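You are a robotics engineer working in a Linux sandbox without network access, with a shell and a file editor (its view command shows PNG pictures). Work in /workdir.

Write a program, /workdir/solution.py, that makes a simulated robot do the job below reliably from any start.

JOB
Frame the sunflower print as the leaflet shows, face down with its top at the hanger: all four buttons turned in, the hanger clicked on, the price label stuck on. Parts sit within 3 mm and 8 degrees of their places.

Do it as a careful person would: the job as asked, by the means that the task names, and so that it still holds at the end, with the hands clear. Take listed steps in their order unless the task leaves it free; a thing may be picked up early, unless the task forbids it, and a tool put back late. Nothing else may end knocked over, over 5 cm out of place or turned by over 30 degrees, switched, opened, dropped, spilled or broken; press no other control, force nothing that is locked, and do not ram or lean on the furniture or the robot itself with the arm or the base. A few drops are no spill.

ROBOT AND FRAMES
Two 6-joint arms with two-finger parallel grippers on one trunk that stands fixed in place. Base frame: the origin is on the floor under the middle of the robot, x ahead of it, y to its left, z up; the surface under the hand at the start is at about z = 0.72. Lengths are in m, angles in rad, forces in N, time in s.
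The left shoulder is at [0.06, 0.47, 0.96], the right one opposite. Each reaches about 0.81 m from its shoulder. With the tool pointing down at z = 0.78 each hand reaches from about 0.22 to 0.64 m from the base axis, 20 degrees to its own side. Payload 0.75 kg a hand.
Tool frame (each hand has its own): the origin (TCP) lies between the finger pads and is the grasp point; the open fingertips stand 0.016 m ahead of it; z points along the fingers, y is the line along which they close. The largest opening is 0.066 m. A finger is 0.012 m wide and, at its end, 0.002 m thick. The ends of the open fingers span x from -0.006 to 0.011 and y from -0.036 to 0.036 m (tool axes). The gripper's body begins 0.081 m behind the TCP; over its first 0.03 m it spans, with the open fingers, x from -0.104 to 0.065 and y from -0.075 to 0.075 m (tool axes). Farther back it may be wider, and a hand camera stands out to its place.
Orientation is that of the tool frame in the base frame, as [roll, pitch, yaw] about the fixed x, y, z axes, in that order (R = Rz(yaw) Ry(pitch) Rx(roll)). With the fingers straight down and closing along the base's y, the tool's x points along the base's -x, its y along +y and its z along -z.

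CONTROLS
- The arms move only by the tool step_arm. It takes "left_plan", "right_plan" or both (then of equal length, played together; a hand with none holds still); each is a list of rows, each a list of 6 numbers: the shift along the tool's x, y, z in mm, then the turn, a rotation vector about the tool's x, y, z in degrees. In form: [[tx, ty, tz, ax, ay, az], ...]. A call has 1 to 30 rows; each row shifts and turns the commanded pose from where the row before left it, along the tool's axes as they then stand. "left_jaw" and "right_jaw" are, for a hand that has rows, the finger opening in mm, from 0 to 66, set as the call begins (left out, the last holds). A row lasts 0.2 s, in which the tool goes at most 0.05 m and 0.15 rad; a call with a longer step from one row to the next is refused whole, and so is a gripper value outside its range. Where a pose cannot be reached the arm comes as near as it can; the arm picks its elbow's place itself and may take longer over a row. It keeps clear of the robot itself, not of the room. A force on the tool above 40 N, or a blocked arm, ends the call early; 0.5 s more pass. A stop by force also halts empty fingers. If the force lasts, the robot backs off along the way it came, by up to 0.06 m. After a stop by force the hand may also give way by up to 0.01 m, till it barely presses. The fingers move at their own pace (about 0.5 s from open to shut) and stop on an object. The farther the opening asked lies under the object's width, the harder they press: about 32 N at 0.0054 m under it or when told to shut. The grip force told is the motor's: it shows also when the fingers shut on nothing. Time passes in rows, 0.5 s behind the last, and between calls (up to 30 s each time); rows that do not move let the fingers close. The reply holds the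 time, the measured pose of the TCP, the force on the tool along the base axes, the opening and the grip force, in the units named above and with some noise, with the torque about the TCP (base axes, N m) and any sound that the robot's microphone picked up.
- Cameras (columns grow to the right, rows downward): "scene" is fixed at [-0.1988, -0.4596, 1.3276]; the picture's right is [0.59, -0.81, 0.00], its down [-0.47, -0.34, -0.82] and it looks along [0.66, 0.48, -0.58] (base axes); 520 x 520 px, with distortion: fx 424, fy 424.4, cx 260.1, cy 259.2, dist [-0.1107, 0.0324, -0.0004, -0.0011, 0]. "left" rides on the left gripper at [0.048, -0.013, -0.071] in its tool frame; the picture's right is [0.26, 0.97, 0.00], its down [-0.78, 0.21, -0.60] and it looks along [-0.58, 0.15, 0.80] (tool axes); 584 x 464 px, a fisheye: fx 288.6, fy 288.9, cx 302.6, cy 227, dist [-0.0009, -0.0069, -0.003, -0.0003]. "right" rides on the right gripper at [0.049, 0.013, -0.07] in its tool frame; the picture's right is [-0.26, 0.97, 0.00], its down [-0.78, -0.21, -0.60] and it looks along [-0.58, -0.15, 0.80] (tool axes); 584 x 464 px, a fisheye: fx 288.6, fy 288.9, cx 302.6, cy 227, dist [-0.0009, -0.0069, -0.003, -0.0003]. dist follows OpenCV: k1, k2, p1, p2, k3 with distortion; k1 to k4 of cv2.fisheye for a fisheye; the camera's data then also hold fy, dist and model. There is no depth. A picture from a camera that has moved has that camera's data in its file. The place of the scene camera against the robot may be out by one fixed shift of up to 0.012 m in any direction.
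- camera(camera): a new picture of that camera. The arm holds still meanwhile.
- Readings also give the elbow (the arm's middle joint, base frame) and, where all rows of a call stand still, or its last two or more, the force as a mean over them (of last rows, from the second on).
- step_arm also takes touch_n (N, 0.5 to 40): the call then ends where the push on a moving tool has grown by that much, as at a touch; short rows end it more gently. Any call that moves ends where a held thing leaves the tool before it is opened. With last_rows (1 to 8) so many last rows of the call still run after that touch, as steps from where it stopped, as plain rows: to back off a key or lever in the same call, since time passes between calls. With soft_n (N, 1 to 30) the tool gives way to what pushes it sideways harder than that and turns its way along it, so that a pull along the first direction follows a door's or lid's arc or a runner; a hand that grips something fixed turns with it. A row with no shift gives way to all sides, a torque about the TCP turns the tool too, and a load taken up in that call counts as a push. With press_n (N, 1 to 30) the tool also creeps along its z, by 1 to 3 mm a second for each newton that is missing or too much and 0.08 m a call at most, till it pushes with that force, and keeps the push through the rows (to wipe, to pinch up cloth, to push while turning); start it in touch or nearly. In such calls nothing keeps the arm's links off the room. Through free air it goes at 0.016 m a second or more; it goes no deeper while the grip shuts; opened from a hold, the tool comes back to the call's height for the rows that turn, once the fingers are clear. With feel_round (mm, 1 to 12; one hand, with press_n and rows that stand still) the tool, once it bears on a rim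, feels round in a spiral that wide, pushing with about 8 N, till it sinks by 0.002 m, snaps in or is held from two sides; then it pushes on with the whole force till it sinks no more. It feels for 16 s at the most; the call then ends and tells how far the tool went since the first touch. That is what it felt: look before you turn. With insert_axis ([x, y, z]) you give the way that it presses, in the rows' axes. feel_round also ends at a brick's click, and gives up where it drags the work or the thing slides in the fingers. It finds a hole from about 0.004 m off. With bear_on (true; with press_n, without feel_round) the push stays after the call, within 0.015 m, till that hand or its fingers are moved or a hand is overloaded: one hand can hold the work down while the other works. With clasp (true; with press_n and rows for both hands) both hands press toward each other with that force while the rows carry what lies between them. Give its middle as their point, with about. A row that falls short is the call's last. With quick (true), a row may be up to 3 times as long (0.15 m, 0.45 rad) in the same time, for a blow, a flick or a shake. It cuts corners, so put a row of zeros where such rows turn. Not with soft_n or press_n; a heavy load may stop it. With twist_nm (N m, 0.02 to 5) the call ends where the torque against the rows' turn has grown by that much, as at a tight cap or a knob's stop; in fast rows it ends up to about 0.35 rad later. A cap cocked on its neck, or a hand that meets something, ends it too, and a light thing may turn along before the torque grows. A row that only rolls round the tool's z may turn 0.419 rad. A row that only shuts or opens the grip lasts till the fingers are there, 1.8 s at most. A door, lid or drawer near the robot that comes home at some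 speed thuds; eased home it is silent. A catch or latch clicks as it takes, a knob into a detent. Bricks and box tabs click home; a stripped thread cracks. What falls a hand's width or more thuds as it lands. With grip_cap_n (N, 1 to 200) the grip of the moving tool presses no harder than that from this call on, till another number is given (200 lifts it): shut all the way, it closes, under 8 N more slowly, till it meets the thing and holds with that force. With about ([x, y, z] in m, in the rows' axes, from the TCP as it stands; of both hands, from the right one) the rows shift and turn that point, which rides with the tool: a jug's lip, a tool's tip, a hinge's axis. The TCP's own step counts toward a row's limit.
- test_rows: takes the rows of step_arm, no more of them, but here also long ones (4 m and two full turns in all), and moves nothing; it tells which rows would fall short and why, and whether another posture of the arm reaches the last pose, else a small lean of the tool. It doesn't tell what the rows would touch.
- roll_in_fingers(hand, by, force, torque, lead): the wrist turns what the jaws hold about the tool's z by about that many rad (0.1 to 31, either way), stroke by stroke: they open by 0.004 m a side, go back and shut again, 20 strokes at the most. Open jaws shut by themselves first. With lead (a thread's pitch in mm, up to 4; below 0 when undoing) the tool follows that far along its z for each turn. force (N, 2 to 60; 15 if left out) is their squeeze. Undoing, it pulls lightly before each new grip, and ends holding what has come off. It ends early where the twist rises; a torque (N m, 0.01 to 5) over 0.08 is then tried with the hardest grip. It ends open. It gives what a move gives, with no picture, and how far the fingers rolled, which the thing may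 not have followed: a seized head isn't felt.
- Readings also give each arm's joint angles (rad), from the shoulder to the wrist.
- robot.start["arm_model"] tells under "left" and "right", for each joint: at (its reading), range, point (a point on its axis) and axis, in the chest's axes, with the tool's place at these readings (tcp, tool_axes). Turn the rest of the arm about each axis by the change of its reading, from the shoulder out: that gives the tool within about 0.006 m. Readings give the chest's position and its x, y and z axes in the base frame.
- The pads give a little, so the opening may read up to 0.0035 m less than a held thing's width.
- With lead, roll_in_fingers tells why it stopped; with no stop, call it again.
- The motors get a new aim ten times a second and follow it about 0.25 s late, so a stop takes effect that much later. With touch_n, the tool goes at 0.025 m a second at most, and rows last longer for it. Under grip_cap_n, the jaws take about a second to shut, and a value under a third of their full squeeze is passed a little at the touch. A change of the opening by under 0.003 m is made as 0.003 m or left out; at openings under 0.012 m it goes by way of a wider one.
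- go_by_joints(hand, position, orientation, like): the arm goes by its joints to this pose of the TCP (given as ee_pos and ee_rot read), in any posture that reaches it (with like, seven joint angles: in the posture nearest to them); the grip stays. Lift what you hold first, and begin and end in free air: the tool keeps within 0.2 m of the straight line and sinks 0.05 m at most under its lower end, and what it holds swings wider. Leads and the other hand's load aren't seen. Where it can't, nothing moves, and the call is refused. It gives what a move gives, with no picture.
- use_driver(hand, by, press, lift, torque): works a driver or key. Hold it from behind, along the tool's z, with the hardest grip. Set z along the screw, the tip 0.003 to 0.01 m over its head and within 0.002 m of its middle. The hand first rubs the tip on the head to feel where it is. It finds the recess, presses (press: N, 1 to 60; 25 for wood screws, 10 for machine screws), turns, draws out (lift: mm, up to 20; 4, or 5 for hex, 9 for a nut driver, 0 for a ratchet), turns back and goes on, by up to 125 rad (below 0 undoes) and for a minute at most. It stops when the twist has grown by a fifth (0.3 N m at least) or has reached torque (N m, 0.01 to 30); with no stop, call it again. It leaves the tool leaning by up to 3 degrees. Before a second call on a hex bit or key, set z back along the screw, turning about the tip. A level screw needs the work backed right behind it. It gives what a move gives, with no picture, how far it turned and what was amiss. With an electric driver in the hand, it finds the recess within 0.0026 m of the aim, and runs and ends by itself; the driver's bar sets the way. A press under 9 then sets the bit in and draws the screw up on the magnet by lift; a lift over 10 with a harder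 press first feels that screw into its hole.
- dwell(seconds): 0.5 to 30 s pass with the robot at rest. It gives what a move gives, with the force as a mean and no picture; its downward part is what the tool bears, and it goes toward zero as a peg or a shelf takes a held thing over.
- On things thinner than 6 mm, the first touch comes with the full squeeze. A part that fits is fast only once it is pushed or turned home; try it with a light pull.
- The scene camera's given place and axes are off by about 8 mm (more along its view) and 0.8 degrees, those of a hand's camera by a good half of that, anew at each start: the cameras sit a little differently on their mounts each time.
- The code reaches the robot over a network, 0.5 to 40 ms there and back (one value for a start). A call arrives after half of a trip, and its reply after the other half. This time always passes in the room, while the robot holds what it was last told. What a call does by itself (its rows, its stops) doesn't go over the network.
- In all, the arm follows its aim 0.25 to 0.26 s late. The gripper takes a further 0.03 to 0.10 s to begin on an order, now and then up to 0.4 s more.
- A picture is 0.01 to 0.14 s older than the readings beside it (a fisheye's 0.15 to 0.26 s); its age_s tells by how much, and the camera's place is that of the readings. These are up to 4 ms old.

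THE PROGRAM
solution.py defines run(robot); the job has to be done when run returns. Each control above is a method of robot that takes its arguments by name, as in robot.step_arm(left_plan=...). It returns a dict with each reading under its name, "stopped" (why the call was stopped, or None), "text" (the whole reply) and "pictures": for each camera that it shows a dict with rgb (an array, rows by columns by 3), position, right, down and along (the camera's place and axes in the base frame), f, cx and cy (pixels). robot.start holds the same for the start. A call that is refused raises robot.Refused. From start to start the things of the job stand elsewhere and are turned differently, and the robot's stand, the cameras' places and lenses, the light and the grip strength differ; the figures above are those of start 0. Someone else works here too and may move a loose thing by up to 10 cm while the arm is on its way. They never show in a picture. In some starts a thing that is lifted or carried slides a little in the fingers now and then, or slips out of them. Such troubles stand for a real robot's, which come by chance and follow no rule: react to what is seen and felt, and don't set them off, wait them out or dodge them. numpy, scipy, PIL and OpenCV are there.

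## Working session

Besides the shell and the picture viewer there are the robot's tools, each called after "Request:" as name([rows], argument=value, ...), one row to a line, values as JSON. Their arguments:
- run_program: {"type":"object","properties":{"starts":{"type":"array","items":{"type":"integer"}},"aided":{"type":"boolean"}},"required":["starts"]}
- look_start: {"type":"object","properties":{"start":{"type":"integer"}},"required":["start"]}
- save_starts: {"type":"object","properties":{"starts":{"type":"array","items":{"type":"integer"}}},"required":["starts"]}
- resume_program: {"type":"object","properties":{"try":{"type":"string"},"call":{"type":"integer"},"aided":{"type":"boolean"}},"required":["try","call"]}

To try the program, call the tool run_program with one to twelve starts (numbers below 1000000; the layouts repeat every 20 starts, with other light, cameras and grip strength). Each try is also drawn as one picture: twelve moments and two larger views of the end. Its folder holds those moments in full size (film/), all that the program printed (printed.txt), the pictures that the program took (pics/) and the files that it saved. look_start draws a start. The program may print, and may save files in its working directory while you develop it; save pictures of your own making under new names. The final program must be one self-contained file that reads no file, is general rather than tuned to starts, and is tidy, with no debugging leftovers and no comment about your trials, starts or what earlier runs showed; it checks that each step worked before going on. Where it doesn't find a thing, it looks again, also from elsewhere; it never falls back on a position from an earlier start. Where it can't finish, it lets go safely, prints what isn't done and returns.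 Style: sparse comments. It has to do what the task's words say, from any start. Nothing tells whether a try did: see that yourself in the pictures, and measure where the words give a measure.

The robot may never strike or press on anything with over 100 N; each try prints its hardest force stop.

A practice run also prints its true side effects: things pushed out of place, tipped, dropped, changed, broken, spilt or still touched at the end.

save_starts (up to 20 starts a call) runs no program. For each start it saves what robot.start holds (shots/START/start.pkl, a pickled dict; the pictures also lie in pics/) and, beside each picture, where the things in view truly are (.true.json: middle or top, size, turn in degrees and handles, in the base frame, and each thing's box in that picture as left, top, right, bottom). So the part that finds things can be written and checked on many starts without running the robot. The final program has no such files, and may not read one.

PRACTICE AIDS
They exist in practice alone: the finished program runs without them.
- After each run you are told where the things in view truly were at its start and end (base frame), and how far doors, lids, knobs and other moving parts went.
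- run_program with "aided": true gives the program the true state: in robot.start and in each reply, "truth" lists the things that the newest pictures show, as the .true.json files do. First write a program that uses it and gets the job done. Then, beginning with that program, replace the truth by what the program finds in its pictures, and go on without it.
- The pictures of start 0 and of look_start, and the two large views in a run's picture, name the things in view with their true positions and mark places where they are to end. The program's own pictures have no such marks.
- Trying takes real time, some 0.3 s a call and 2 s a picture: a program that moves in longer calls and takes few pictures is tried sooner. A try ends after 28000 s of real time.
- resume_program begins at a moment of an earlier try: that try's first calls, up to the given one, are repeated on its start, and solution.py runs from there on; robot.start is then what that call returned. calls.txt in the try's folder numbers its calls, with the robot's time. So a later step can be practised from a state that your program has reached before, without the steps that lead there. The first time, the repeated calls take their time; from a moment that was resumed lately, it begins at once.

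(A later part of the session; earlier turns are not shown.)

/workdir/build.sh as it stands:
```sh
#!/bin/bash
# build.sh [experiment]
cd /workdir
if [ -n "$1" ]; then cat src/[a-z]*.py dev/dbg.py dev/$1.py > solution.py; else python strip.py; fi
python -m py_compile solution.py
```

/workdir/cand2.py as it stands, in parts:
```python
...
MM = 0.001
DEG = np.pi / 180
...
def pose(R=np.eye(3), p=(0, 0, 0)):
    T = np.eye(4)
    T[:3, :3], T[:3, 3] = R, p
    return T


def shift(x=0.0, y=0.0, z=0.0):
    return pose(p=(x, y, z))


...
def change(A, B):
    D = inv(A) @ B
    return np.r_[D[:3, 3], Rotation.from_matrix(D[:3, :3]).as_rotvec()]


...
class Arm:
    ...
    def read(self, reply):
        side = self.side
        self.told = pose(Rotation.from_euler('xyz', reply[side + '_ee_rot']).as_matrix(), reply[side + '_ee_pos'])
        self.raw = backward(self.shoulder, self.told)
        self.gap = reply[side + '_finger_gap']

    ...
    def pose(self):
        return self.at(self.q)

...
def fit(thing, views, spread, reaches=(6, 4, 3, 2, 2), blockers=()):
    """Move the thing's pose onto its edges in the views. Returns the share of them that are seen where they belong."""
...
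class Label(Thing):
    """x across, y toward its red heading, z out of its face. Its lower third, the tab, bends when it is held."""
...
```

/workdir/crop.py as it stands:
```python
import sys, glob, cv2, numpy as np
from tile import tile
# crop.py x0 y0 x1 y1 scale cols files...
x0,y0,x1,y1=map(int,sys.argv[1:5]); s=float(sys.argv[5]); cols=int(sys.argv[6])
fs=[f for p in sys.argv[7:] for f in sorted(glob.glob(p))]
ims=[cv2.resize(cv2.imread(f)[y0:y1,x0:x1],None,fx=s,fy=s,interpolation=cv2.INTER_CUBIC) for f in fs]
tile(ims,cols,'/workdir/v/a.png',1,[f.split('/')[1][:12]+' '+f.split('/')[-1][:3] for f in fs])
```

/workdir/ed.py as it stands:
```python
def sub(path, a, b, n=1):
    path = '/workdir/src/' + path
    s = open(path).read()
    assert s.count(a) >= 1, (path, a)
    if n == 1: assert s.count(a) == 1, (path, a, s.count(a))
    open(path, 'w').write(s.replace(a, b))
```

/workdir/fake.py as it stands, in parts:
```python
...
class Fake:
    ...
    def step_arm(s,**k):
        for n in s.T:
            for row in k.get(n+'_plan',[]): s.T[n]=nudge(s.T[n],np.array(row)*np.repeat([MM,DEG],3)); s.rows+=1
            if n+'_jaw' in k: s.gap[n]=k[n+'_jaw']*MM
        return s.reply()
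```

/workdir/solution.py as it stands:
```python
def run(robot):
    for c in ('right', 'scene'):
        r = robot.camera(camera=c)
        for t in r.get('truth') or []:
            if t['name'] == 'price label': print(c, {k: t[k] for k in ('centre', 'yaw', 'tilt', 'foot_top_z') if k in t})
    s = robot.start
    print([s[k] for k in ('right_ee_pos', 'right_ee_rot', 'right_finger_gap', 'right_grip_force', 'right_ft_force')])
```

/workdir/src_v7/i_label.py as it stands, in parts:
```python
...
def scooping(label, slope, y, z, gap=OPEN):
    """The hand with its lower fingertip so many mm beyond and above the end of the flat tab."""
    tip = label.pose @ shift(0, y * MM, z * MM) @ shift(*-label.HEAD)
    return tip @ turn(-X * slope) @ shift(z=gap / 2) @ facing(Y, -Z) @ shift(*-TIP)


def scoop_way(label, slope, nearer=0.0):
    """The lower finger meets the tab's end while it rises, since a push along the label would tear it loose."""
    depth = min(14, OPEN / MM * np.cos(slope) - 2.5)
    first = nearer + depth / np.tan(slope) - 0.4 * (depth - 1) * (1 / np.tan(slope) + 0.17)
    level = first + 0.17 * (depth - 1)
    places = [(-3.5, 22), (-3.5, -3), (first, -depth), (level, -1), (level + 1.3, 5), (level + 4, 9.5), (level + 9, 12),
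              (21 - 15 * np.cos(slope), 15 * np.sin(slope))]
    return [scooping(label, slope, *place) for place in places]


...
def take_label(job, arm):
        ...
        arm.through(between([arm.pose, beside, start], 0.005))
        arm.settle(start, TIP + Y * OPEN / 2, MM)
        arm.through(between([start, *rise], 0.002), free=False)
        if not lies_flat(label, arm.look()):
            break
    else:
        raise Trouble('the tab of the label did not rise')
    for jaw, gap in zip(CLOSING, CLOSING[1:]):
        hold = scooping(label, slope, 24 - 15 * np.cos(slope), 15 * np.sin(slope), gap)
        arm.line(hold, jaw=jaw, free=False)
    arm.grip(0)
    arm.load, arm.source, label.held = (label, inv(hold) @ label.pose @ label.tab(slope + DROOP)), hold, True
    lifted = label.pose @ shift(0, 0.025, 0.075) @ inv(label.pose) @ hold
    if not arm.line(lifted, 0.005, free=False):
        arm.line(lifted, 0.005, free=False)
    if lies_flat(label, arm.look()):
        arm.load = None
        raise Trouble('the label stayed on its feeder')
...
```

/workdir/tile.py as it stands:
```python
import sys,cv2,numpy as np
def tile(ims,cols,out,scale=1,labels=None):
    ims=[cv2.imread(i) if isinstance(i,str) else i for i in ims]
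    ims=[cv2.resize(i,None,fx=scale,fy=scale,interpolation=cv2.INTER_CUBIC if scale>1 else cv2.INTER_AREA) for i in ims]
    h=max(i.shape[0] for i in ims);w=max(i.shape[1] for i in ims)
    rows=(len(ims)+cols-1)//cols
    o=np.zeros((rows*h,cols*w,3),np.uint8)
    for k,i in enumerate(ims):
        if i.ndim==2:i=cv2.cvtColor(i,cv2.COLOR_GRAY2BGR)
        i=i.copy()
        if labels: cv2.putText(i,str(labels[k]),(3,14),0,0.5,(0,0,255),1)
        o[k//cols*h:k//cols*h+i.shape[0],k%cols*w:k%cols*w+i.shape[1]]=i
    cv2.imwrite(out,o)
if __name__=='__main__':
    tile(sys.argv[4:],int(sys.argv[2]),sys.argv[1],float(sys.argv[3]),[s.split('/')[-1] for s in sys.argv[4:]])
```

Request:
resume_program(try="104_start243", call=414, aided=true)

```text
start 243: the program ran to its end; ended at 878 s after 2 calls; force stops 0; side effects: framing label is still touched; picture: runs/111_start243/film.png
truly, at the start (base frame, m): picture frame middle [0.437, 0.022, 0.728], turned -121.0 degrees; glass pane middle [0.461, 0.318, 0.802], turned -76.0 degrees; window mat middle [0.485, -0.331, 0.802], turned -99.0 degrees; sunflower print middle [0.61, 0.33, 0.802], turned -85.0 degrees; backing board middle [0.601, -0.265, 0.802], turned -89.0 degrees; price label middle [0.316, -0.295, 0.795], turned -93.0 degrees; picture hanger middle [0.308, 0.197, 0.725], turned -143.0 degrees; label feeder middle [0.361, -0.297, 0.757], turned -93.0 degrees; sheet holder middle [0.483, -0.331, 0.731], turned -99.0 degrees; sheet holder middle [0.601, -0.265, 0.731], turned -89.0 degrees; top turn button middle [0.337, 0.023, 0.741], turned to 0.0 degrees (shut 0.0, open 90.0); right turn button middle [0.404, -0.028, 0.741], turned to 0.0 degrees (shut 0.0, open 90.0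); left turn button middle [0.47, 0.073, 0.741], turned to 0.0 degrees (shut 0.0, open 90.0); bottom turn button middle [0.521, -0.005, 0.741], turned to 0.0 degrees (shut 0.0, open 90.0); hanger block middle [0.34, 0.29, 0.729], turned -90.0 degrees; framing leaflet middle [0.763, -0.096, 0.853], turned -93.0 degrees
truly, at the end (base frame, m): picture frame middle [0.473, -0.012, 0.728], turned -91.0 degrees; backing board middle [0.472, -0.012, 0.733], turned -91.0 degrees; price label middle [0.32, -0.295, 0.805], turned -93.0 degrees; picture hanger middle [0.381, -0.011, 0.738], turned 89.0 degrees; label feeder middle [0.361, -0.297, 0.757], turned -93.0 degrees; sheet holder middle [0.483, -0.332, 0.731], turned -99.0 degrees; top turn button middle [0.397, -0.053, 0.741], turned to 90.0 degrees (shut 0.0, open 90.0); hanger block middle [0.34, 0.29, 0.729], turned -90.0 degrees; right turn button middle [0.461, -0.063, 0.741], turned to 90.0 degrees (shut 0.0, open 90.0); sheet holder middle [0.461, 0.318, 0.731], turned -75.0 degrees; sheet holder middle [0.599, -0.265, 0.731], turned -89.0 degrees; left turn button middle [0.486, 0.039, 0.741], turned to 90.0 degrees (shut 0.0, open 90.0); bottom turn button middle [0.549, -0.003, 0.741], turned to 90.0 degrees (shut 0.0, open 90.0); sheet holder middle [0.609, 0.33, 0.731], turned -85.0 degrees
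truly, parts that move: top turn button turns from 0 (shut) to 90 (open) degrees: 0 at the start, 0 to 90 on the way, 90 at the end; right turn button turns from 0 (shut) to 90 (open) degrees: 0 at the start, 0 to 90 on the way, 90 at the end; left turn button turns from 0 (shut) to 90 (open) degrees: 0 at the start, 0 to 90 on the way, 90 at the end; bottom turn button turns from 0 (shut) to 90 (open) degrees: 0 at the start, 0 to 90 on the way, 90 at the end
right {'centre': [0.32, -0.295, 0.805], 'yaw': -93.0, 'tilt': 0, 'foot_top_z': [0.795, 0.816]}
scene {'centre': [0.32, -0.295, 0.805], 'yaw': -93.0, 'tilt': 0, 'foot_top_z': [0.795, 0.816]}
[[0.3096, -0.2934, 0.8326], [-2.67, -0.037, -1.604], 0.0378, 0.1, [-0.4, 0.6, -0.7]]
```

Request:
resume_program(try="104_start243", call=415, aided=true)

```text
start 243: the program ran to its end; ended at 880 s after 2 calls; force stops 0; side effects: framing label is still touched; picture: runs/112_start243/film.png
truly, at the start (base frame, m): picture frame middle [0.437, 0.022, 0.728], turned -121.0 degrees; glass pane middle [0.461, 0.318, 0.802], turned -76.0 degrees; window mat middle [0.485, -0.331, 0.802], turned -99.0 degrees; sunflower print middle [0.61, 0.33, 0.802], turned -85.0 degrees; backing board middle [0.601, -0.265, 0.802], turned -89.0 degrees; price label middle [0.316, -0.295, 0.795], turned -93.0 degrees; picture hanger middle [0.308, 0.197, 0.725], turned -143.0 degrees; label feeder middle [0.361, -0.297, 0.757], turned -93.0 degrees; sheet holder middle [0.483, -0.331, 0.731], turned -99.0 degrees; sheet holder middle [0.601, -0.265, 0.731], turned -89.0 degrees; top turn button middle [0.337, 0.023, 0.741], turned to 0.0 degrees (shut 0.0, open 90.0); right turn button middle [0.404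, -0.028, 0.741], turned to 0.0 degrees (shut 0.0, open 90.0); left turn button middle [0.47, 0.073, 0.741], turned to 0.0 degrees (shut 0.0, open 90.0); bottom turn button middle [0.521, -0.005, 0.741], turned to 0.0 degrees (shut 0.0, open 90.0); hanger block middle [0.34, 0.29, 0.729], turned -90.0 degrees; framing leaflet middle [0.763, -0.096, 0.853], turned -93.0 degrees
truly, at the end (base frame, m): picture frame middle [0.473, -0.012, 0.728], turned -91.0 degrees; backing board middle [0.472, -0.012, 0.733], turned -91.0 degrees; price label middle [0.324, -0.294, 0.806], turned -93.0 degrees; picture hanger middle [0.381, -0.011, 0.738], turned 89.0 degrees; label feeder middle [0.361, -0.297, 0.757], turned -93.0 degrees; sheet holder middle [0.483, -0.332, 0.731], turned -99.0 degrees; top turn button middle [0.397, -0.053, 0.741], turned to 90.0 degrees (shut 0.0, open 90.0); hanger block middle [0.34, 0.29, 0.729], turned -90.0 degrees; right turn button middle [0.461, -0.063, 0.741], turned to 90.0 degrees (shut 0.0, open 90.0); sheet holder middle [0.461, 0.318, 0.731], turned -75.0 degrees; sheet holder middle [0.599, -0.265, 0.731], turned -89.0 degrees; left turn button middle [0.486, 0.039, 0.741], turned to 90.0 degrees (shut 0.0, open 90.0); sheet holder middle [0.609, 0.33, 0.731], turned -85.0 degrees
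truly, parts that move: top turn button turns from 0 (shut) to 90 (open) degrees: 0 at the start, 0 to 90 on the way, 90 at the end; right turn button turns from 0 (shut) to 90 (open) degrees: 0 at the start, 0 to 90 on the way, 90 at the end; left turn button turns from 0 (shut) to 90 (open) degrees: 0 at the start, 0 to 90 on the way, 90 at the end; bottom turn button turns from 0 (shut) to 90 (open) degrees: 0 at the start, 0 to 90 on the way, 90 at the end
right {'centre': [0.324, -0.294, 0.806], 'yaw': -93.0, 'tilt': 17, 'foot_top_z': [0.795, 0.817]}
scene {'centre': [0.324, -0.294, 0.806], 'yaw': -93.0, 'tilt': 17, 'foot_top_z': [0.795, 0.817]}
[[0.3078, -0.2924, 0.8324], [-2.663, -0.032, -1.609], 0.0308, 0.1, [1.2, 1.6, -1.1]]
```

```bash
cd /workdir && cat > dev/cyc.py <<'EOF'
import numpy as np
def run(robot):
    def jaw(k):
        r = robot.step_arm(right_plan=[[0] * 6] * 2, right_jaw=k)
        return np.array(r['right_ee_pos']) * 1000
    def truth():
        t = [t for t in robot.camera(camera='right')['truth'] if t['name'] == 'price label'][0]
        return t['centre'], t['tilt'], t['foot_top_z']
    for k in (34.7, 31.5, 28.3, 25): p = jaw(k)
    print(truth())
    for a, b, n in ((26.5, 19.5, 40), (32, 25, 20), (38, 31, 30), (41, 34, 30), (44, 37, 20)):
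        jolts = []
        for i in range(n):
            p = jaw(a); q = jaw(b); jolts.append(np.linalg.norm(q - p))
            if i % 10 == 9:
                t = truth()
                if t[1] > 5: break
        print(a, b, 'jolts', np.round(jolts, 1).tolist(), t)
        if t[1] > 5: break
EOF
cp dev/cyc.py solution.py
```

```text
(no output)
```

Request:
resume_program(try="104_start243", call=414, aided=true)

```text
start 243: the program ran to its end; ended at 1164 s after 278 calls; force stops 0; side effects: framing label is still touched; picture: runs/113_start243/film.png
truly, at the start (base frame, m): picture frame middle [0.437, 0.022, 0.728], turned -121.0 degrees; glass pane middle [0.461, 0.318, 0.802], turned -76.0 degrees; window mat middle [0.485, -0.331, 0.802], turned -99.0 degrees; sunflower print middle [0.61, 0.33, 0.802], turned -85.0 degrees; backing board middle [0.601, -0.265, 0.802], turned -89.0 degrees; price label middle [0.316, -0.295, 0.795], turned -93.0 degrees; picture hanger middle [0.308, 0.197, 0.725], turned -143.0 degrees; label feeder middle [0.361, -0.297, 0.757], turned -93.0 degrees; sheet holder middle [0.483, -0.331, 0.731], turned -99.0 degrees; sheet holder middle [0.601, -0.265, 0.731], turned -89.0 degrees; top turn button middle [0.337, 0.023, 0.741], turned to 0.0 degrees (shut 0.0, open 90.0); right turn button middle [0.404, -0.028, 0.741], turned to 0.0 degrees (shut 0.0, open 90.0); left turn button middle [0.47, 0.073, 0.741], turned to 0.0 degrees (shut 0.0, open 90.0); bottom turn button middle [0.521, -0.005, 0.741], turned to 0.0 degrees (shut 0.0, open 90.0); hanger block middle [0.34, 0.29, 0.729], turned -90.0 degrees; framing leaflet middle [0.763, -0.096, 0.853], turned -93.0 degrees
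truly, at the end (base frame, m): picture frame middle [0.473, -0.012, 0.728], turned -91.0 degrees; backing board middle [0.472, -0.012, 0.733], turned -91.0 degrees; price label middle [0.319, -0.295, 0.808], turned -93.0 degrees; picture hanger middle [0.381, -0.011, 0.738], turned 89.0 degrees; label feeder middle [0.361, -0.297, 0.757], turned -93.0 degrees; sheet holder middle [0.483, -0.332, 0.731], turned -99.0 degrees; top turn button middle [0.397, -0.053, 0.741], turned to 90.0 degrees (shut 0.0, open 90.0); hanger block middle [0.34, 0.29, 0.729], turned -90.0 degrees; right turn button middle [0.461, -0.063, 0.741], turned to 90.0 degrees (shut 0.0, open 90.0); sheet holder middle [0.461, 0.318, 0.731], turned -75.0 degrees; sheet holder middle [0.599, -0.265, 0.731], turned -89.0 degrees; left turn button middle [0.486, 0.039, 0.741], turned to 90.0 degrees (shut 0.0, open 90.0); sheet holder middle [0.609, 0.33, 0.731], turned -85.0 degrees
truly, parts that move: top turn button turns from 0 (shut) to 90 (open) degrees: 0 at the start, 0 to 90 on the way, 90 at the end; right turn button turns from 0 (shut) to 90 (open) degrees: 0 at the start, 0 to 90 on the way, 90 at the end; left turn button turns from 0 (shut) to 90 (open) degrees: 0 at the start, 0 to 90 on the way, 90 at the end; bottom turn button turns from 0 (shut) to 90 (open) degrees: 0 at the start, 0 to 90 on the way, 90 at the end
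([0.324, -0.295, 0.807], 0, [0.795, 0.82])
26.5 19.5 jolts [0.0, 1.5, 0.2, 1.2, 2.1, 0.2, 0.2, 0.1, 0.0, 0.0, 0.7, 0.1, 0.9, 1.3, 0.5, 0.8, 0.6, 1.8, 0.5, 0.7, 1.1, 0.9, 1.5, 0.1, 0.4, 0.9, 0.4, 1.2, 1.1, 0.7, 0.3, 0.8, 0.9, 0.7, 1.1, 0.7, 0.7, 0.4, 0.7, 0.7] ([0.326, -0.295, 0.808], 0, [0.795, 0.821])
32 25 jolts [0.8, 0.5, 1.2, 1.0, 1.0, 1.0, 1.0, 1.2, 1.4, 0.6, 1.3, 1.2, 1.0, 1.9, 0.8, 0.7, 1.6, 0.9, 1.0, 0.9] ([0.324, -0.295, 0.807], 0, [0.795, 0.82])
38 31 jolts [0.9, 0.7, 0.5, 0.6, 0.6, 0.2, 0.8, 0.8, 1.1, 0.7, 1.1, 0.2, 1.1, 1.0, 1.0, 0.8, 0.6, 1.4, 1.3, 1.3, 0.8, 0.7, 1.0, 0.9, 0.7, 0.9, 0.6, 0.0, 0.6, 0.7] ([0.322, -0.295, 0.807], 0, [0.795, 0.818])
41 34 jolts [0.7, 0.9, 0.6, 0.7, 1.0, 0.8, 0.2, 0.9, 1.0, 1.2, 0.8, 1.5, 0.5, 0.5, 0.6, 0.6, 1.1, 1.1, 1.2, 1.3, 1.1, 0.7, 1.7, 1.4, 1.2, 0.5, 0.4, 0.7, 0.6, 0.6] ([0.322, -0.295, 0.807], 0, [0.795, 0.818])
44 37 jolts [0.8, 0.2, 0.8, 0.6, 1.2, 0.6, 0.7, 0.9, 0.5, 0.9] ([0.319, -0.295, 0.808], 24, [0.795, 0.821])
```

```bash
cd /workdir && cat ed.py && python - <<'EOF'
from ed import sub
sub('i_label.py', '''def scoop_way(label, slope, nearer=0.0):''', '''def pinching(label, slope, gap):
    """The hand about the raised tab. While the fingers are wide, the lower one leans the tab back with its tip."""
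    wide = min(gap / 0.025, 1)
    foot, rise = 24 + 6 * wide, 15 + 3 * wide
    return scooping(label, slope, foot - rise * np.cos(slope), rise * np.sin(slope), gap)


def scoop_way(label, slope, nearer=0.0):''')
sub('i_label.py', '''    return [scooping(label, slope, *place) for place in places]
''', '''    return [scooping(label, slope, *place) for place in places] + [pinching(label, slope, OPEN)]
''')
sub('i_label.py', '''        hold = scooping(label, slope, 24 - 15 * np.cos(slope), 15 * np.sin(slope), gap)
''', '''        hold = pinching(label, slope, gap)
''')
EOF
./from.sh 105_start243 step19 20 20; for s in runs/092_start2*; do echo $s $(grep "dumped step19" $s/notes.txt) $(grep "scoop" $s/notes.txt); done
```

```text
def sub(path, a, b, n=1):
    path = '/workdir/src/' + path
    s = open(path).read()
    assert s.count(a) >= 1, (path, a)
    if n == 1: assert s.count(a) == 1, (path, a, s.count(a))
    open(path, 'w').write(s.replace(a, b))
[412 867s] dumped step19
runs/092_start200 [425 905s] dumped step19 [427 908s] scoop 74.000
runs/092_start201 [392 823s] dumped step19 [394 827s] scoop 76.000
runs/092_start202 [379 828s] dumped step19 [381 832s] scoop 64.000
runs/092_start203 [384 851s] dumped step19 [386 855s] scoop 64.000
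runs/092_start204 [428 891s] dumped step19 [430 895s] scoop 64.000
runs/092_start206 [394 806s] dumped step19 [396 809s] scoop 74.000
runs/092_start208 [433 930s] dumped step19 [435 934s] scoop 64.000
runs/092_start209 [419 861s] dumped step19 [421 865s] scoop 64.000
runs/092_start210 [472 930s] dumped step19 [474 934s] scoop 74.000
runs/092_start211 [368 838s] dumped step19 [370 841s] scoop 64.000
```

Request:
resume_program(try="105_start243", call=412, aided=true)

```text
start 243: the program ran to its end; ended at 936 s after 40 calls; force stops 0; side effects: none; picture: runs/114_start243/film.png
truly, at the start (base frame, m): picture frame middle [0.437, 0.022, 0.728], turned -121.0 degrees; glass pane middle [0.461, 0.318, 0.802], turned -76.0 degrees; window mat middle [0.485, -0.331, 0.802], turned -99.0 degrees; sunflower print middle [0.61, 0.33, 0.802], turned -85.0 degrees; backing board middle [0.601, -0.265, 0.802], turned -89.0 degrees; price label middle [0.316, -0.295, 0.795], turned -93.0 degrees; picture hanger middle [0.308, 0.197, 0.725], turned -143.0 degrees; label feeder middle [0.361, -0.297, 0.757], turned -93.0 degrees; sheet holder middle [0.483, -0.331, 0.731], turned -99.0 degrees; sheet holder middle [0.601, -0.265, 0.731], turned -89.0 degrees; top turn button middle [0.337, 0.023, 0.741], turned to 0.0 degrees (shut 0.0, open 90.0); right turn button middle [0.404, -0.028, 0.741], turned to 0.0 degrees (shut 0.0, open 90.0); left turn button middle [0.47, 0.073, 0.741], turned to 0.0 degrees (shut 0.0, open 90.0); bottom turn button middle [0.521, -0.005, 0.741], turned to 0.0 degrees (shut 0.0, open 90.0); hanger block middle [0.34, 0.29, 0.729], turned -90.0 degrees; framing leaflet middle [0.763, -0.096, 0.853], turned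 -93.0 degrees
truly, at the end (base frame, m): picture frame middle [0.473, -0.011, 0.728], turned -91.0 degrees; window mat middle [0.472, -0.01, 0.729], turned -91.0 degrees; sunflower print middle [0.473, -0.01, 0.731], turned -91.0 degrees; backing board middle [0.472, -0.01, 0.733], turned -91.0 degrees; price label middle [0.473, -0.01, 0.736], turned -91.0 degrees; picture hanger middle [0.381, -0.01, 0.738], turned 89.0 degrees; top turn button middle [0.396, -0.052, 0.741], turned to 90.0 degrees (shut 0.0, open 90.0); right turn button middle [0.46, -0.061, 0.741], turned to 90.0 degrees (shut 0.0, open 90.0); left turn button middle [0.485, 0.04, 0.741], turned to 90.0 degrees (shut 0.0, open 90.0); bottom turn button middle [0.549, -0.001, 0.741], turned to 90.0 degrees (shut 0.0, open 90.0); label feeder middle [0.361, -0.297, 0.757], turned -93.0 degrees; sheet holder middle [0.461, 0.318, 0.731], turned -75.0 degrees; framing leaflet middle [0.763, -0.096, 0.853], turned -93.0 degrees; hanger block middle [0.34, 0.29, 0.729], turned -90.0 degrees; sheet holder middle [0.598, -0.266, 0.731], turned -88.0 degrees; sheet holder middle [0.609, 0.33, 0.731], turned -85.0 degrees
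truly, parts that move: top turn button turns from 0 (shut) to 90 (open) degrees: 0 at the start, 0 to 90 on the way, 90 at the end; right turn button turns from 0 (shut) to 90 (open) degrees: 0 at the start, 0 to 90 on the way, 90 at the end; left turn button turns from 0 (shut) to 90 (open) degrees: 0 at the start, 0 to 90 on the way, 90 at the end; bottom turn button turns from 0 (shut) to 90 (open) degrees: 0 at the start, 0 to 90 on the way, 90 at the end
```

```bash
cd /workdir && grep -v "dumped\|frame 0\|beside" runs/114_start243/notes.txt | cut -c1-190; ls runs/114_start243/pics | grep png | tr '\n' ' '; python crop.py 150 20 480 300 1.4 4 $(ls runs/114_start243/pics/*_right.png | sed -n 2,4p)
```

```text
[414 870s] label 0.813 1.000 [ 0.3218 -0.2923  0.7954] -92.891
[414 870s]   truth price label {'centre': [0.316, -0.295, 0.795], 'yaw': -93.0, 'tilt': 0, 'foot_top_z': [0.795, 0.796]}
[414 870s] scoop 64.000
[416 876s] label 0.869 1.000 [ 0.3222 -0.2922  0.796 ] -92.617
[416 876s]   truth price label {'centre': [0.316, -0.295, 0.795], 'yaw': -93.0, 'tilt': 0, 'foot_top_z': [0.795, 0.796]}
[422 883s] settle 0.557
[423 888s]   moved price label [0.316, -0.295, 0.795] -93.0 -> [0.326, -0.295, 0.808] -93.0 tilt 0
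[424 888s] flat 0.780 [-0.0356 -0.4644  0.089   6.1196 -3.0984 -3.1819]
[424 888s]   truth price label {'centre': [0.326, -0.295, 0.808], 'yaw': -93.0, 'tilt': 0, 'foot_top_z': [0.795, 0.821]}
[438 908s]   moved price label [0.324, -0.295, 0.807] -94.0 -> [0.332, -0.297, 0.859] -94.0 tilt 66
[439 908s] flat 0.000 [ 0. -0.  0. -0. -0.  0.]
[439 908s]   truth price label {'centre': [0.332, -0.297, 0.859], 'yaw': -94.0, 'tilt': 66, 'foot_top_z': [0.825, 0.893]}
[439 908s] label gap 0.000
[439 908s]   truth price label {'centre': [0.332, -0.297, 0.859], 'yaw': -94.0, 'tilt': 66, 'foot_top_z': [0.825, 0.893]}
[440 914s]   moved price label [0.332, -0.297, 0.859] -94.0 -> [0.488, -0.014, 0.789] -91.0 tilt 48
[444 922s] watch [0.97 1.  ] [  1.6  -0.2   1.1  35.7  -4.6 -10.4] at [-2.  16.5 71.5] frame [480.4  -7.9 720.4] -90.030
[444 922s]   true in frame price label [-1.3 15.  69. ] 0.000 48 [0.762, 0.817] [0.474, -0.011, 0.728] -91.000
[446 926s]   moved price label [0.489, -0.01, 0.79] -91.0 -> [0.486, -0.012, 0.769] -91.0 tilt 51
[447 930s]   moved price label [0.486, -0.012, 0.769] -91.0 -> [0.478, -0.011, 0.745] -91.0 tilt 1
[448 930s] label miss 1.000 [0.1272 0.4972] -0.195
[448 930s]   true in frame price label [-0.1  4.  25. ] 0.000 1 [0.735, 0.755] [0.474, -0.011, 0.728] -91.000
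[452 936s] label miss 1.000 [-0.1316  0.6561] -0.278
[452 936s]   true in frame price label [-1. -0. 16.] 0.000 1 [0.735, 0.736] [0.473, -0.011, 0.728] -91.000
[452 936s] END
464_right.png 466_right.png 474_right.png 489_right.png 494_right.png 495_left.png 496_left.png 499_left.png 503_left.png 
```

View /workdir/v/a.png

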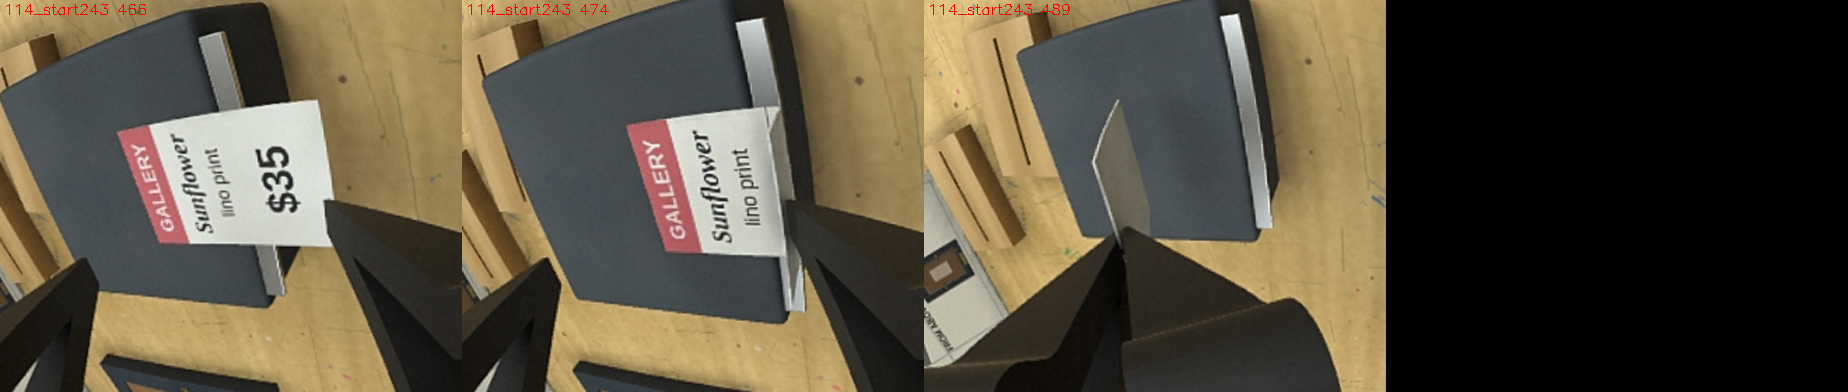

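```bash
cd /workdir && cat meas.py && for r in 100 101 103 104; do python meas.py $r; done; sed -n '/^def dab/,/^def /p' src/*.py
```

```text
import sys, glob, json, importlib.util, numpy as np, cv2
spec=importlib.util.spec_from_file_location('s','/workdir/cand1.py'); s=importlib.util.module_from_spec(spec); spec.loader.exec_module(s)
MM,DEG=s.MM,s.DEG
def view(f):
    j=json.load(open(f[:-3]+'json')); v=s.View.__new__(s.View)
    v.focal=np.array([j['f'],j.get('fy',j['f'])]); v.centre=np.array([j['cx'],j['cy']]); v.bend=np.r_[j['dist'][3::-1],1.0]
    v.rgb=cv2.imread(f)[...,::-1].astype(np.float32); v.pose=s.camera_pose(j)
    m=np.zeros(v.rgb.shape[:2],np.uint8); cv2.circle(m,(292,232),285,1,-1); v.free=m>0
    px=v.rgb[v.free]+1; w=px[(px[:,2]<0.7*px[:,0])&(px[:,1]>120)&(px[:,1]>0.72*px[:,0])]
    v.rgb*=np.float32(s.WOOD/np.median(w,0)); return v
for d in sorted(glob.glob('/workdir/runs/%s_start*'%sys.argv[1])):
    out=[]
    for f in sorted(glob.glob(d+'/pics/*.png'))[-3:]:
        v=view(f); job=type('J',(),{})(); fr=s.Frame(); fr.filled=[s.Sheet('',t,0,0) for t in (2,2,2,3)]
        fr.pose=s.HANGING
        sc,fr.pose=s.search(fr,[v],fr.centre,0.06,np.arange(-110,-69,3)*DEG,3*MM,0.1)
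        s.fit(fr,[v],s.LOOSE,(12,8,5,3,2,1.5)); sh=s.fit(fr,[v],s.LOOSE,(3,2,1.5))
        lb=s.Label(); lb.pose=fr.pose@s.shift(z=fr.floor+0.3*MM)
        ls=s.fit(lb,[v],[5*MM,5*MM,0.3*MM,0.01,0.01,0.1],(12,8,5,3,2)); m=s.change(fr.pose,lb.pose)
        if sh>0.5 and ls>0.8: out.append([m[0]/MM,m[1]/MM,m[5]/DEG])
    out=np.array(out); mean=out.mean(0) if len(out) else np.full(3,np.nan)
    print(d[-3:],'mean',mean.round(1),'off %.1f'%np.hypot(*mean[:2]),out[:,:2].round(1).tolist() if len(out) else '')
212 mean [-0.6  1.   0.2] off 1.2 [[-0.5, 0.9], [-0.6, 1.0], [-0.8, 1.0]]
213 mean [-0.7  0.3  0.1] off 0.8 [[-0.5, 0.2], [-0.8, 0.4], [-0.9, 0.3]]
214 mean [-0.8  0.7 -0.2] off 1.1 [[-0.9, 0.5], [-0.7, 0.8], [-0.9, 0.7]]
215 mean [-1.  -0.1 -0. ] off 1.0 [[-0.8, -0.2], [-1.0, -0.0], [-1.1, -0.1]]
216 mean [1.4 1.6 0.1] off 2.1 [[1.5, 1.3], [1.4, 1.7], [1.3, 1.7]]
217 mean [ 1.3  0.2 -0.2] off 1.3 [[1.5, -0.1], [1.2, 0.3], [1.0, 0.3]]
218 mean [-0.2 -1.6 -0.1] off 1.6 [[-0.3, -1.9], [-0.0, -1.5], [-0.2, -1.4]]
219 mean [-0.2 -0.4  0.1] off 0.5 [[0.1, -0.7], [-0.2, -0.3], [-0.4, -0.4]]
220 mean [-1.9  1.2 -0.2] off 2.2 [[-1.6, 0.9], [-1.9, 1.3], [-2.2, 1.3]]
221 mean [ 0.9  1.3 -0. ] off 1.6 [[1.0, 1.4], [0.7, 1.2]]
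222 mean [ 0.4  0.1 -0.3] off 0.4 [[0.3, -0.1], [0.5, 0.2], [0.4, 0.1]]
223 mean [ 1.4  2.  -0.2] off 2.4 [[1.8, 1.7], [1.3, 2.2], [1.1, 2.1]]
224 mean [ 0.1  1.9 -0.3] off 1.9 [[0.5, 1.5], [0.1, 2.2], [-0.2, 2.0]]
225 mean [ 1.7  0.2 -0.1] off 1.7 [[1.7, -0.1], [1.8, 0.2], [1.6, 0.4]]
226 mean [-0.1  0.1  0.4] off 0.2 [[-0.0, 0.0], [-0.0, 0.2], [-0.2, 0.2]]
227 mean [-1.2 -0.8  0.1] off 1.4 [[-0.9, -0.9], [-1.2, -0.7], [-1.4, -0.7]]
228 mean [0.8 1.9 0. ] off 2.1 [[1.2, 1.6], [0.8, 2.2], [0.4, 1.9]]
229 mean [-0.6  0.9 -0.1] off 1.0 [[-0.5, 0.8], [-0.5, 1.0], [-0.6, 0.8]]
230 mean [-1.5  0.1 -0.3] off 1.5 [[-1.6, -0.2], [-1.5, 0.3], [-1.6, 0.2]]
231 mean [ 0.9 -0.9 -0. ] off 1.2 [[0.9, -1.1], [1.1, -0.7], [0.7, -0.8]]
232 mean [ 0.6 -0.8 -0. ] off 1.0 [[0.8, -0.9], [0.6, -0.7], [0.5, -0.7]]
233 mean [-0.7 -0.3 -0.1] off 0.7 [[-0.6, -0.5], [-0.6, -0.3], [-0.7, -0.2]]
234 mean [0.2 0.4 0.1] off 0.4 [[0.2, 0.2], [0.3, 0.4], [0.0, 0.4]]
235 mean [-1.7 -1.   0.2] off 2.0 [[-1.3, -1.2], [-1.9, -0.9], [-1.9, -0.9]]
236 mean [-0.3 -1.8 -0.2] off 1.9 [[-0.2, -1.9], [-0.4, -1.7], [-0.4, -1.9]]
237 mean [ 2.  -0.4 -0.2] off 2.1 [[2.0, -0.6], [2.2, -0.3], [2.0, -0.4]]
238 mean [-0.6 -0.5 -0.2] off 0.7 [[-0.6, -0.7], [-0.4, -0.3], [-0.7, -0.5]]
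239 mean [-2.2 -0.6  0.1] off 2.3 [[-2.3, -0.8], [-2.1, -0.5], [-2.4, -0.6]]
240 mean [-0.1 -1.   0.2] off 1.0 [[-0.1, -1.4], [0.1, -0.9], [-0.3, -0.9]]
241 mean [-1.9  0.3 -0.1] off 1.9 [[-1.6, 0.2], [-2.0, 0.5], [-2.1, 0.3]]
242 mean [-0.6 -1.1 -0.3] off 1.3 [[-0.3, -1.3], [-0.7, -1.0], [-0.9, -1.1]]
243 mean [nan nan nan] off nan 
244 mean [ 2.  -0.3  0. ] off 2.1 [[1.9, -0.5], [2.2, -0.2], [2.0, -0.2]]
245 mean [-0.9  1.8 -0.4] off 2.0 [[-0.7, 1.8], [-0.9, 1.8], [-1.1, 1.9]]
246 mean [ 0.2 -2.7 -0.2] off 2.7 [[0.2, -5.0], [0.2, -1.5], [0.1, -1.6]]
247 mean [1.6 0.1 0.3] off 1.6 [[1.6, -0.0], [1.7, 0.3], [1.5, 0.1]]
248 mean [0.9 0.5 0.2] off 1.0 [[0.8, 0.2], [1.0, 0.6], [0.8, 0.6]]
249 mean [ 0.5 -1.4  0.7] off 1.5 [[0.4, -1.6], [0.6, -1.3], [0.5, -1.3]]
250 mean [-0.5 -0.6  0. ] off 0.8 [[-0.6, -0.8], [-0.4, -0.5], [-0.5, -0.6]]
251 mean [-0.4 -0.1 -0.1] off 0.4 [[-0.5, -0.3], [-0.3, 0.0], [-0.5, 0.1]]
def dab(job, spots, jaw, forces):
    """Press on spots of the frame with both fingertips, which stand apart along its width."""
    frame, options = job.frame, []
    for arm, lean, half in itertools.product(job.arms, (0, 15, 25, 35, 45), (1, -1)):
        touch = turn(X * lean * DEG) @ facing(-Z, X * half)
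        touch = touch @ shift(*-lowest(touch))
        poses = [frame.pose @ shift(*spot + Z * h) @ touch for spot in spots for h in (0.04, 0)]
        options.append((arm.ease(poses, [frame], jaw, margin=0) * (1 - lean / 50), arm, touch))
    arm, touch = best(options, 'spot to press')
    arm.other.park()
    arm.travel(arm.joints(frame.pose @ shift(*spots[0] + Z * 0.04) @ touch), OPEN)
    check_frame(job, arm)
    for spot in spots:
        above, down = (frame.pose @ shift(*spot + Z * h) @ touch for h in (8 * MM, -1.5 * MM))
        arm.line(above, 0.006, jaw)
        arm.settle(above, within=MM, tries=4)
        arm.line(down, 0.003, free=False)
        arm.press(forces)
        note('dab', ROBOT[0].prev[arm.side + '_ft_force'], change(down, arm.pose)[:3] / MM, arm.snapped)
        arm.line(above, 0.004, free=False)
    arm.line(shift(z=0.035) @ above)
    return arm


# ---------------------------------------------------------------- the four sheets

SLOPE, STEEP, CANT = 30 * DEG, 60 * DEG, 35 * DEG
CHUTE, PINCHED = 44 * MM, 0.35 * MM
CARRIED = [4 * MM, 4 * MM, 1.5 * MM, 0.02, 0.015, 0.05]
HELD = [2 * MM, 2 * MM, 0.15 * MM, 0.002, 0.002, 0.03]
ASTRAY = [(0, 0, 0, 0), (0, -4, 0, 3), (0, -10, 0, 3), (0, -10, 0, 6), (0, -17, 0, 6),
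          (-6, -4, -4, 3), (6, -4, 4, 3), (-12, -4, -6, 3), (12, -4, 6, 3)]
SLID = [about(60 * MM * Y, Z * angle * DEG) @ shift(y=y * MM) for angle in (0, 4, -4, 8, -8) for y in (0, -7, -14, -21)][1:]


def laying(frame, sheet, side=1, offset=(0, 0, 0), slope=SLOPE, roll=0.0):
```

```bash
cd /workdir && python - <<'EOF'
s=open('meas.py').read()
s=s.replace("""        lb=s.Label(); lb.pose=fr.pose@s.shift(z=fr.floor+0.3*MM)
        ls=s.fit(lb,[v],[5*MM,5*MM,0.3*MM,0.01,0.01,0.1],(12,8,5,3,2)); m=s.change(fr.pose,lb.pose)
""","""        lb=s.Label(); fits=[]
        for y in (0,-3,3):
            for rs in ((12,8,5,3,2),(5,3,2)):
                lb.pose=fr.pose@s.shift(0,y*MM,fr.floor+0.3*MM)
                fits.append((s.fit(lb,[v],[5*MM,5*MM,0.3*MM,0.01,0.01,0.1],rs),s.change(fr.pose,lb.pose)))
        ls,m=max(fits,key=lambda o:o[0])
""").replace("if sh>0.5 and ls>0.8: out.append([m[0]/MM,m[1]/MM,m[5]/DEG])","if sh>0.5 and ls>0.8: out.append([m[0]/MM,m[1]/MM,m[5]/DEG,sh])")
s=s.replace("mean.round(1),'off","mean[:3].round(1),'off").replace("out[:,:2].round(1).tolist()","out[:,[0,1,3]].round(2).tolist()")
open('meas.py','w').write(s)
EOF
python meas.py 104 | grep -E "^24[56]"; ./build.sh && python lint.py; cp solution.py cand3.py; diff cand2.py cand3.py; python crop.py 0 0 584 464 1 3 $(ls runs/104_start246/pics/*.png | tail -3)
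```

```text
245 mean [-0.9  1.8 -0.4] off 2.0 [[-0.73, 1.8, 0.91], [-0.95, 1.83, 0.87], [-1.07, 1.87, 0.99]]
246 mean [ 0.2 -2.7 -0.2] off 2.7 [[0.24, -4.99, 0.58], [0.23, -1.54, 0.92], [0.07, -1.59, 0.91]]
undefined []
unused arg shade eye
unused arg edges eye
longest 132 1
1850a1851,1857
> def pinching(label, slope, gap):
>     """The hand about the raised tab. While the fingers are wide, the lower one leans the tab back with its tip."""
>     wide = min(gap / 0.025, 1)
>     foot, rise = 24 + 6 * wide, 15 + 3 * wide
>     return scooping(label, slope, foot - rise * np.cos(slope), rise * np.sin(slope), gap)
> 
> 
1858c1865
<     return [scooping(label, slope, *place) for place in places]
---
>     return [scooping(label, slope, *place) for place in places] + [pinching(label, slope, OPEN)]
1895c1902
<         hold = scooping(label, slope, 24 - 15 * np.cos(slope), 15 * np.sin(slope), gap)
---
>         hold = pinching(label, slope, gap)
```

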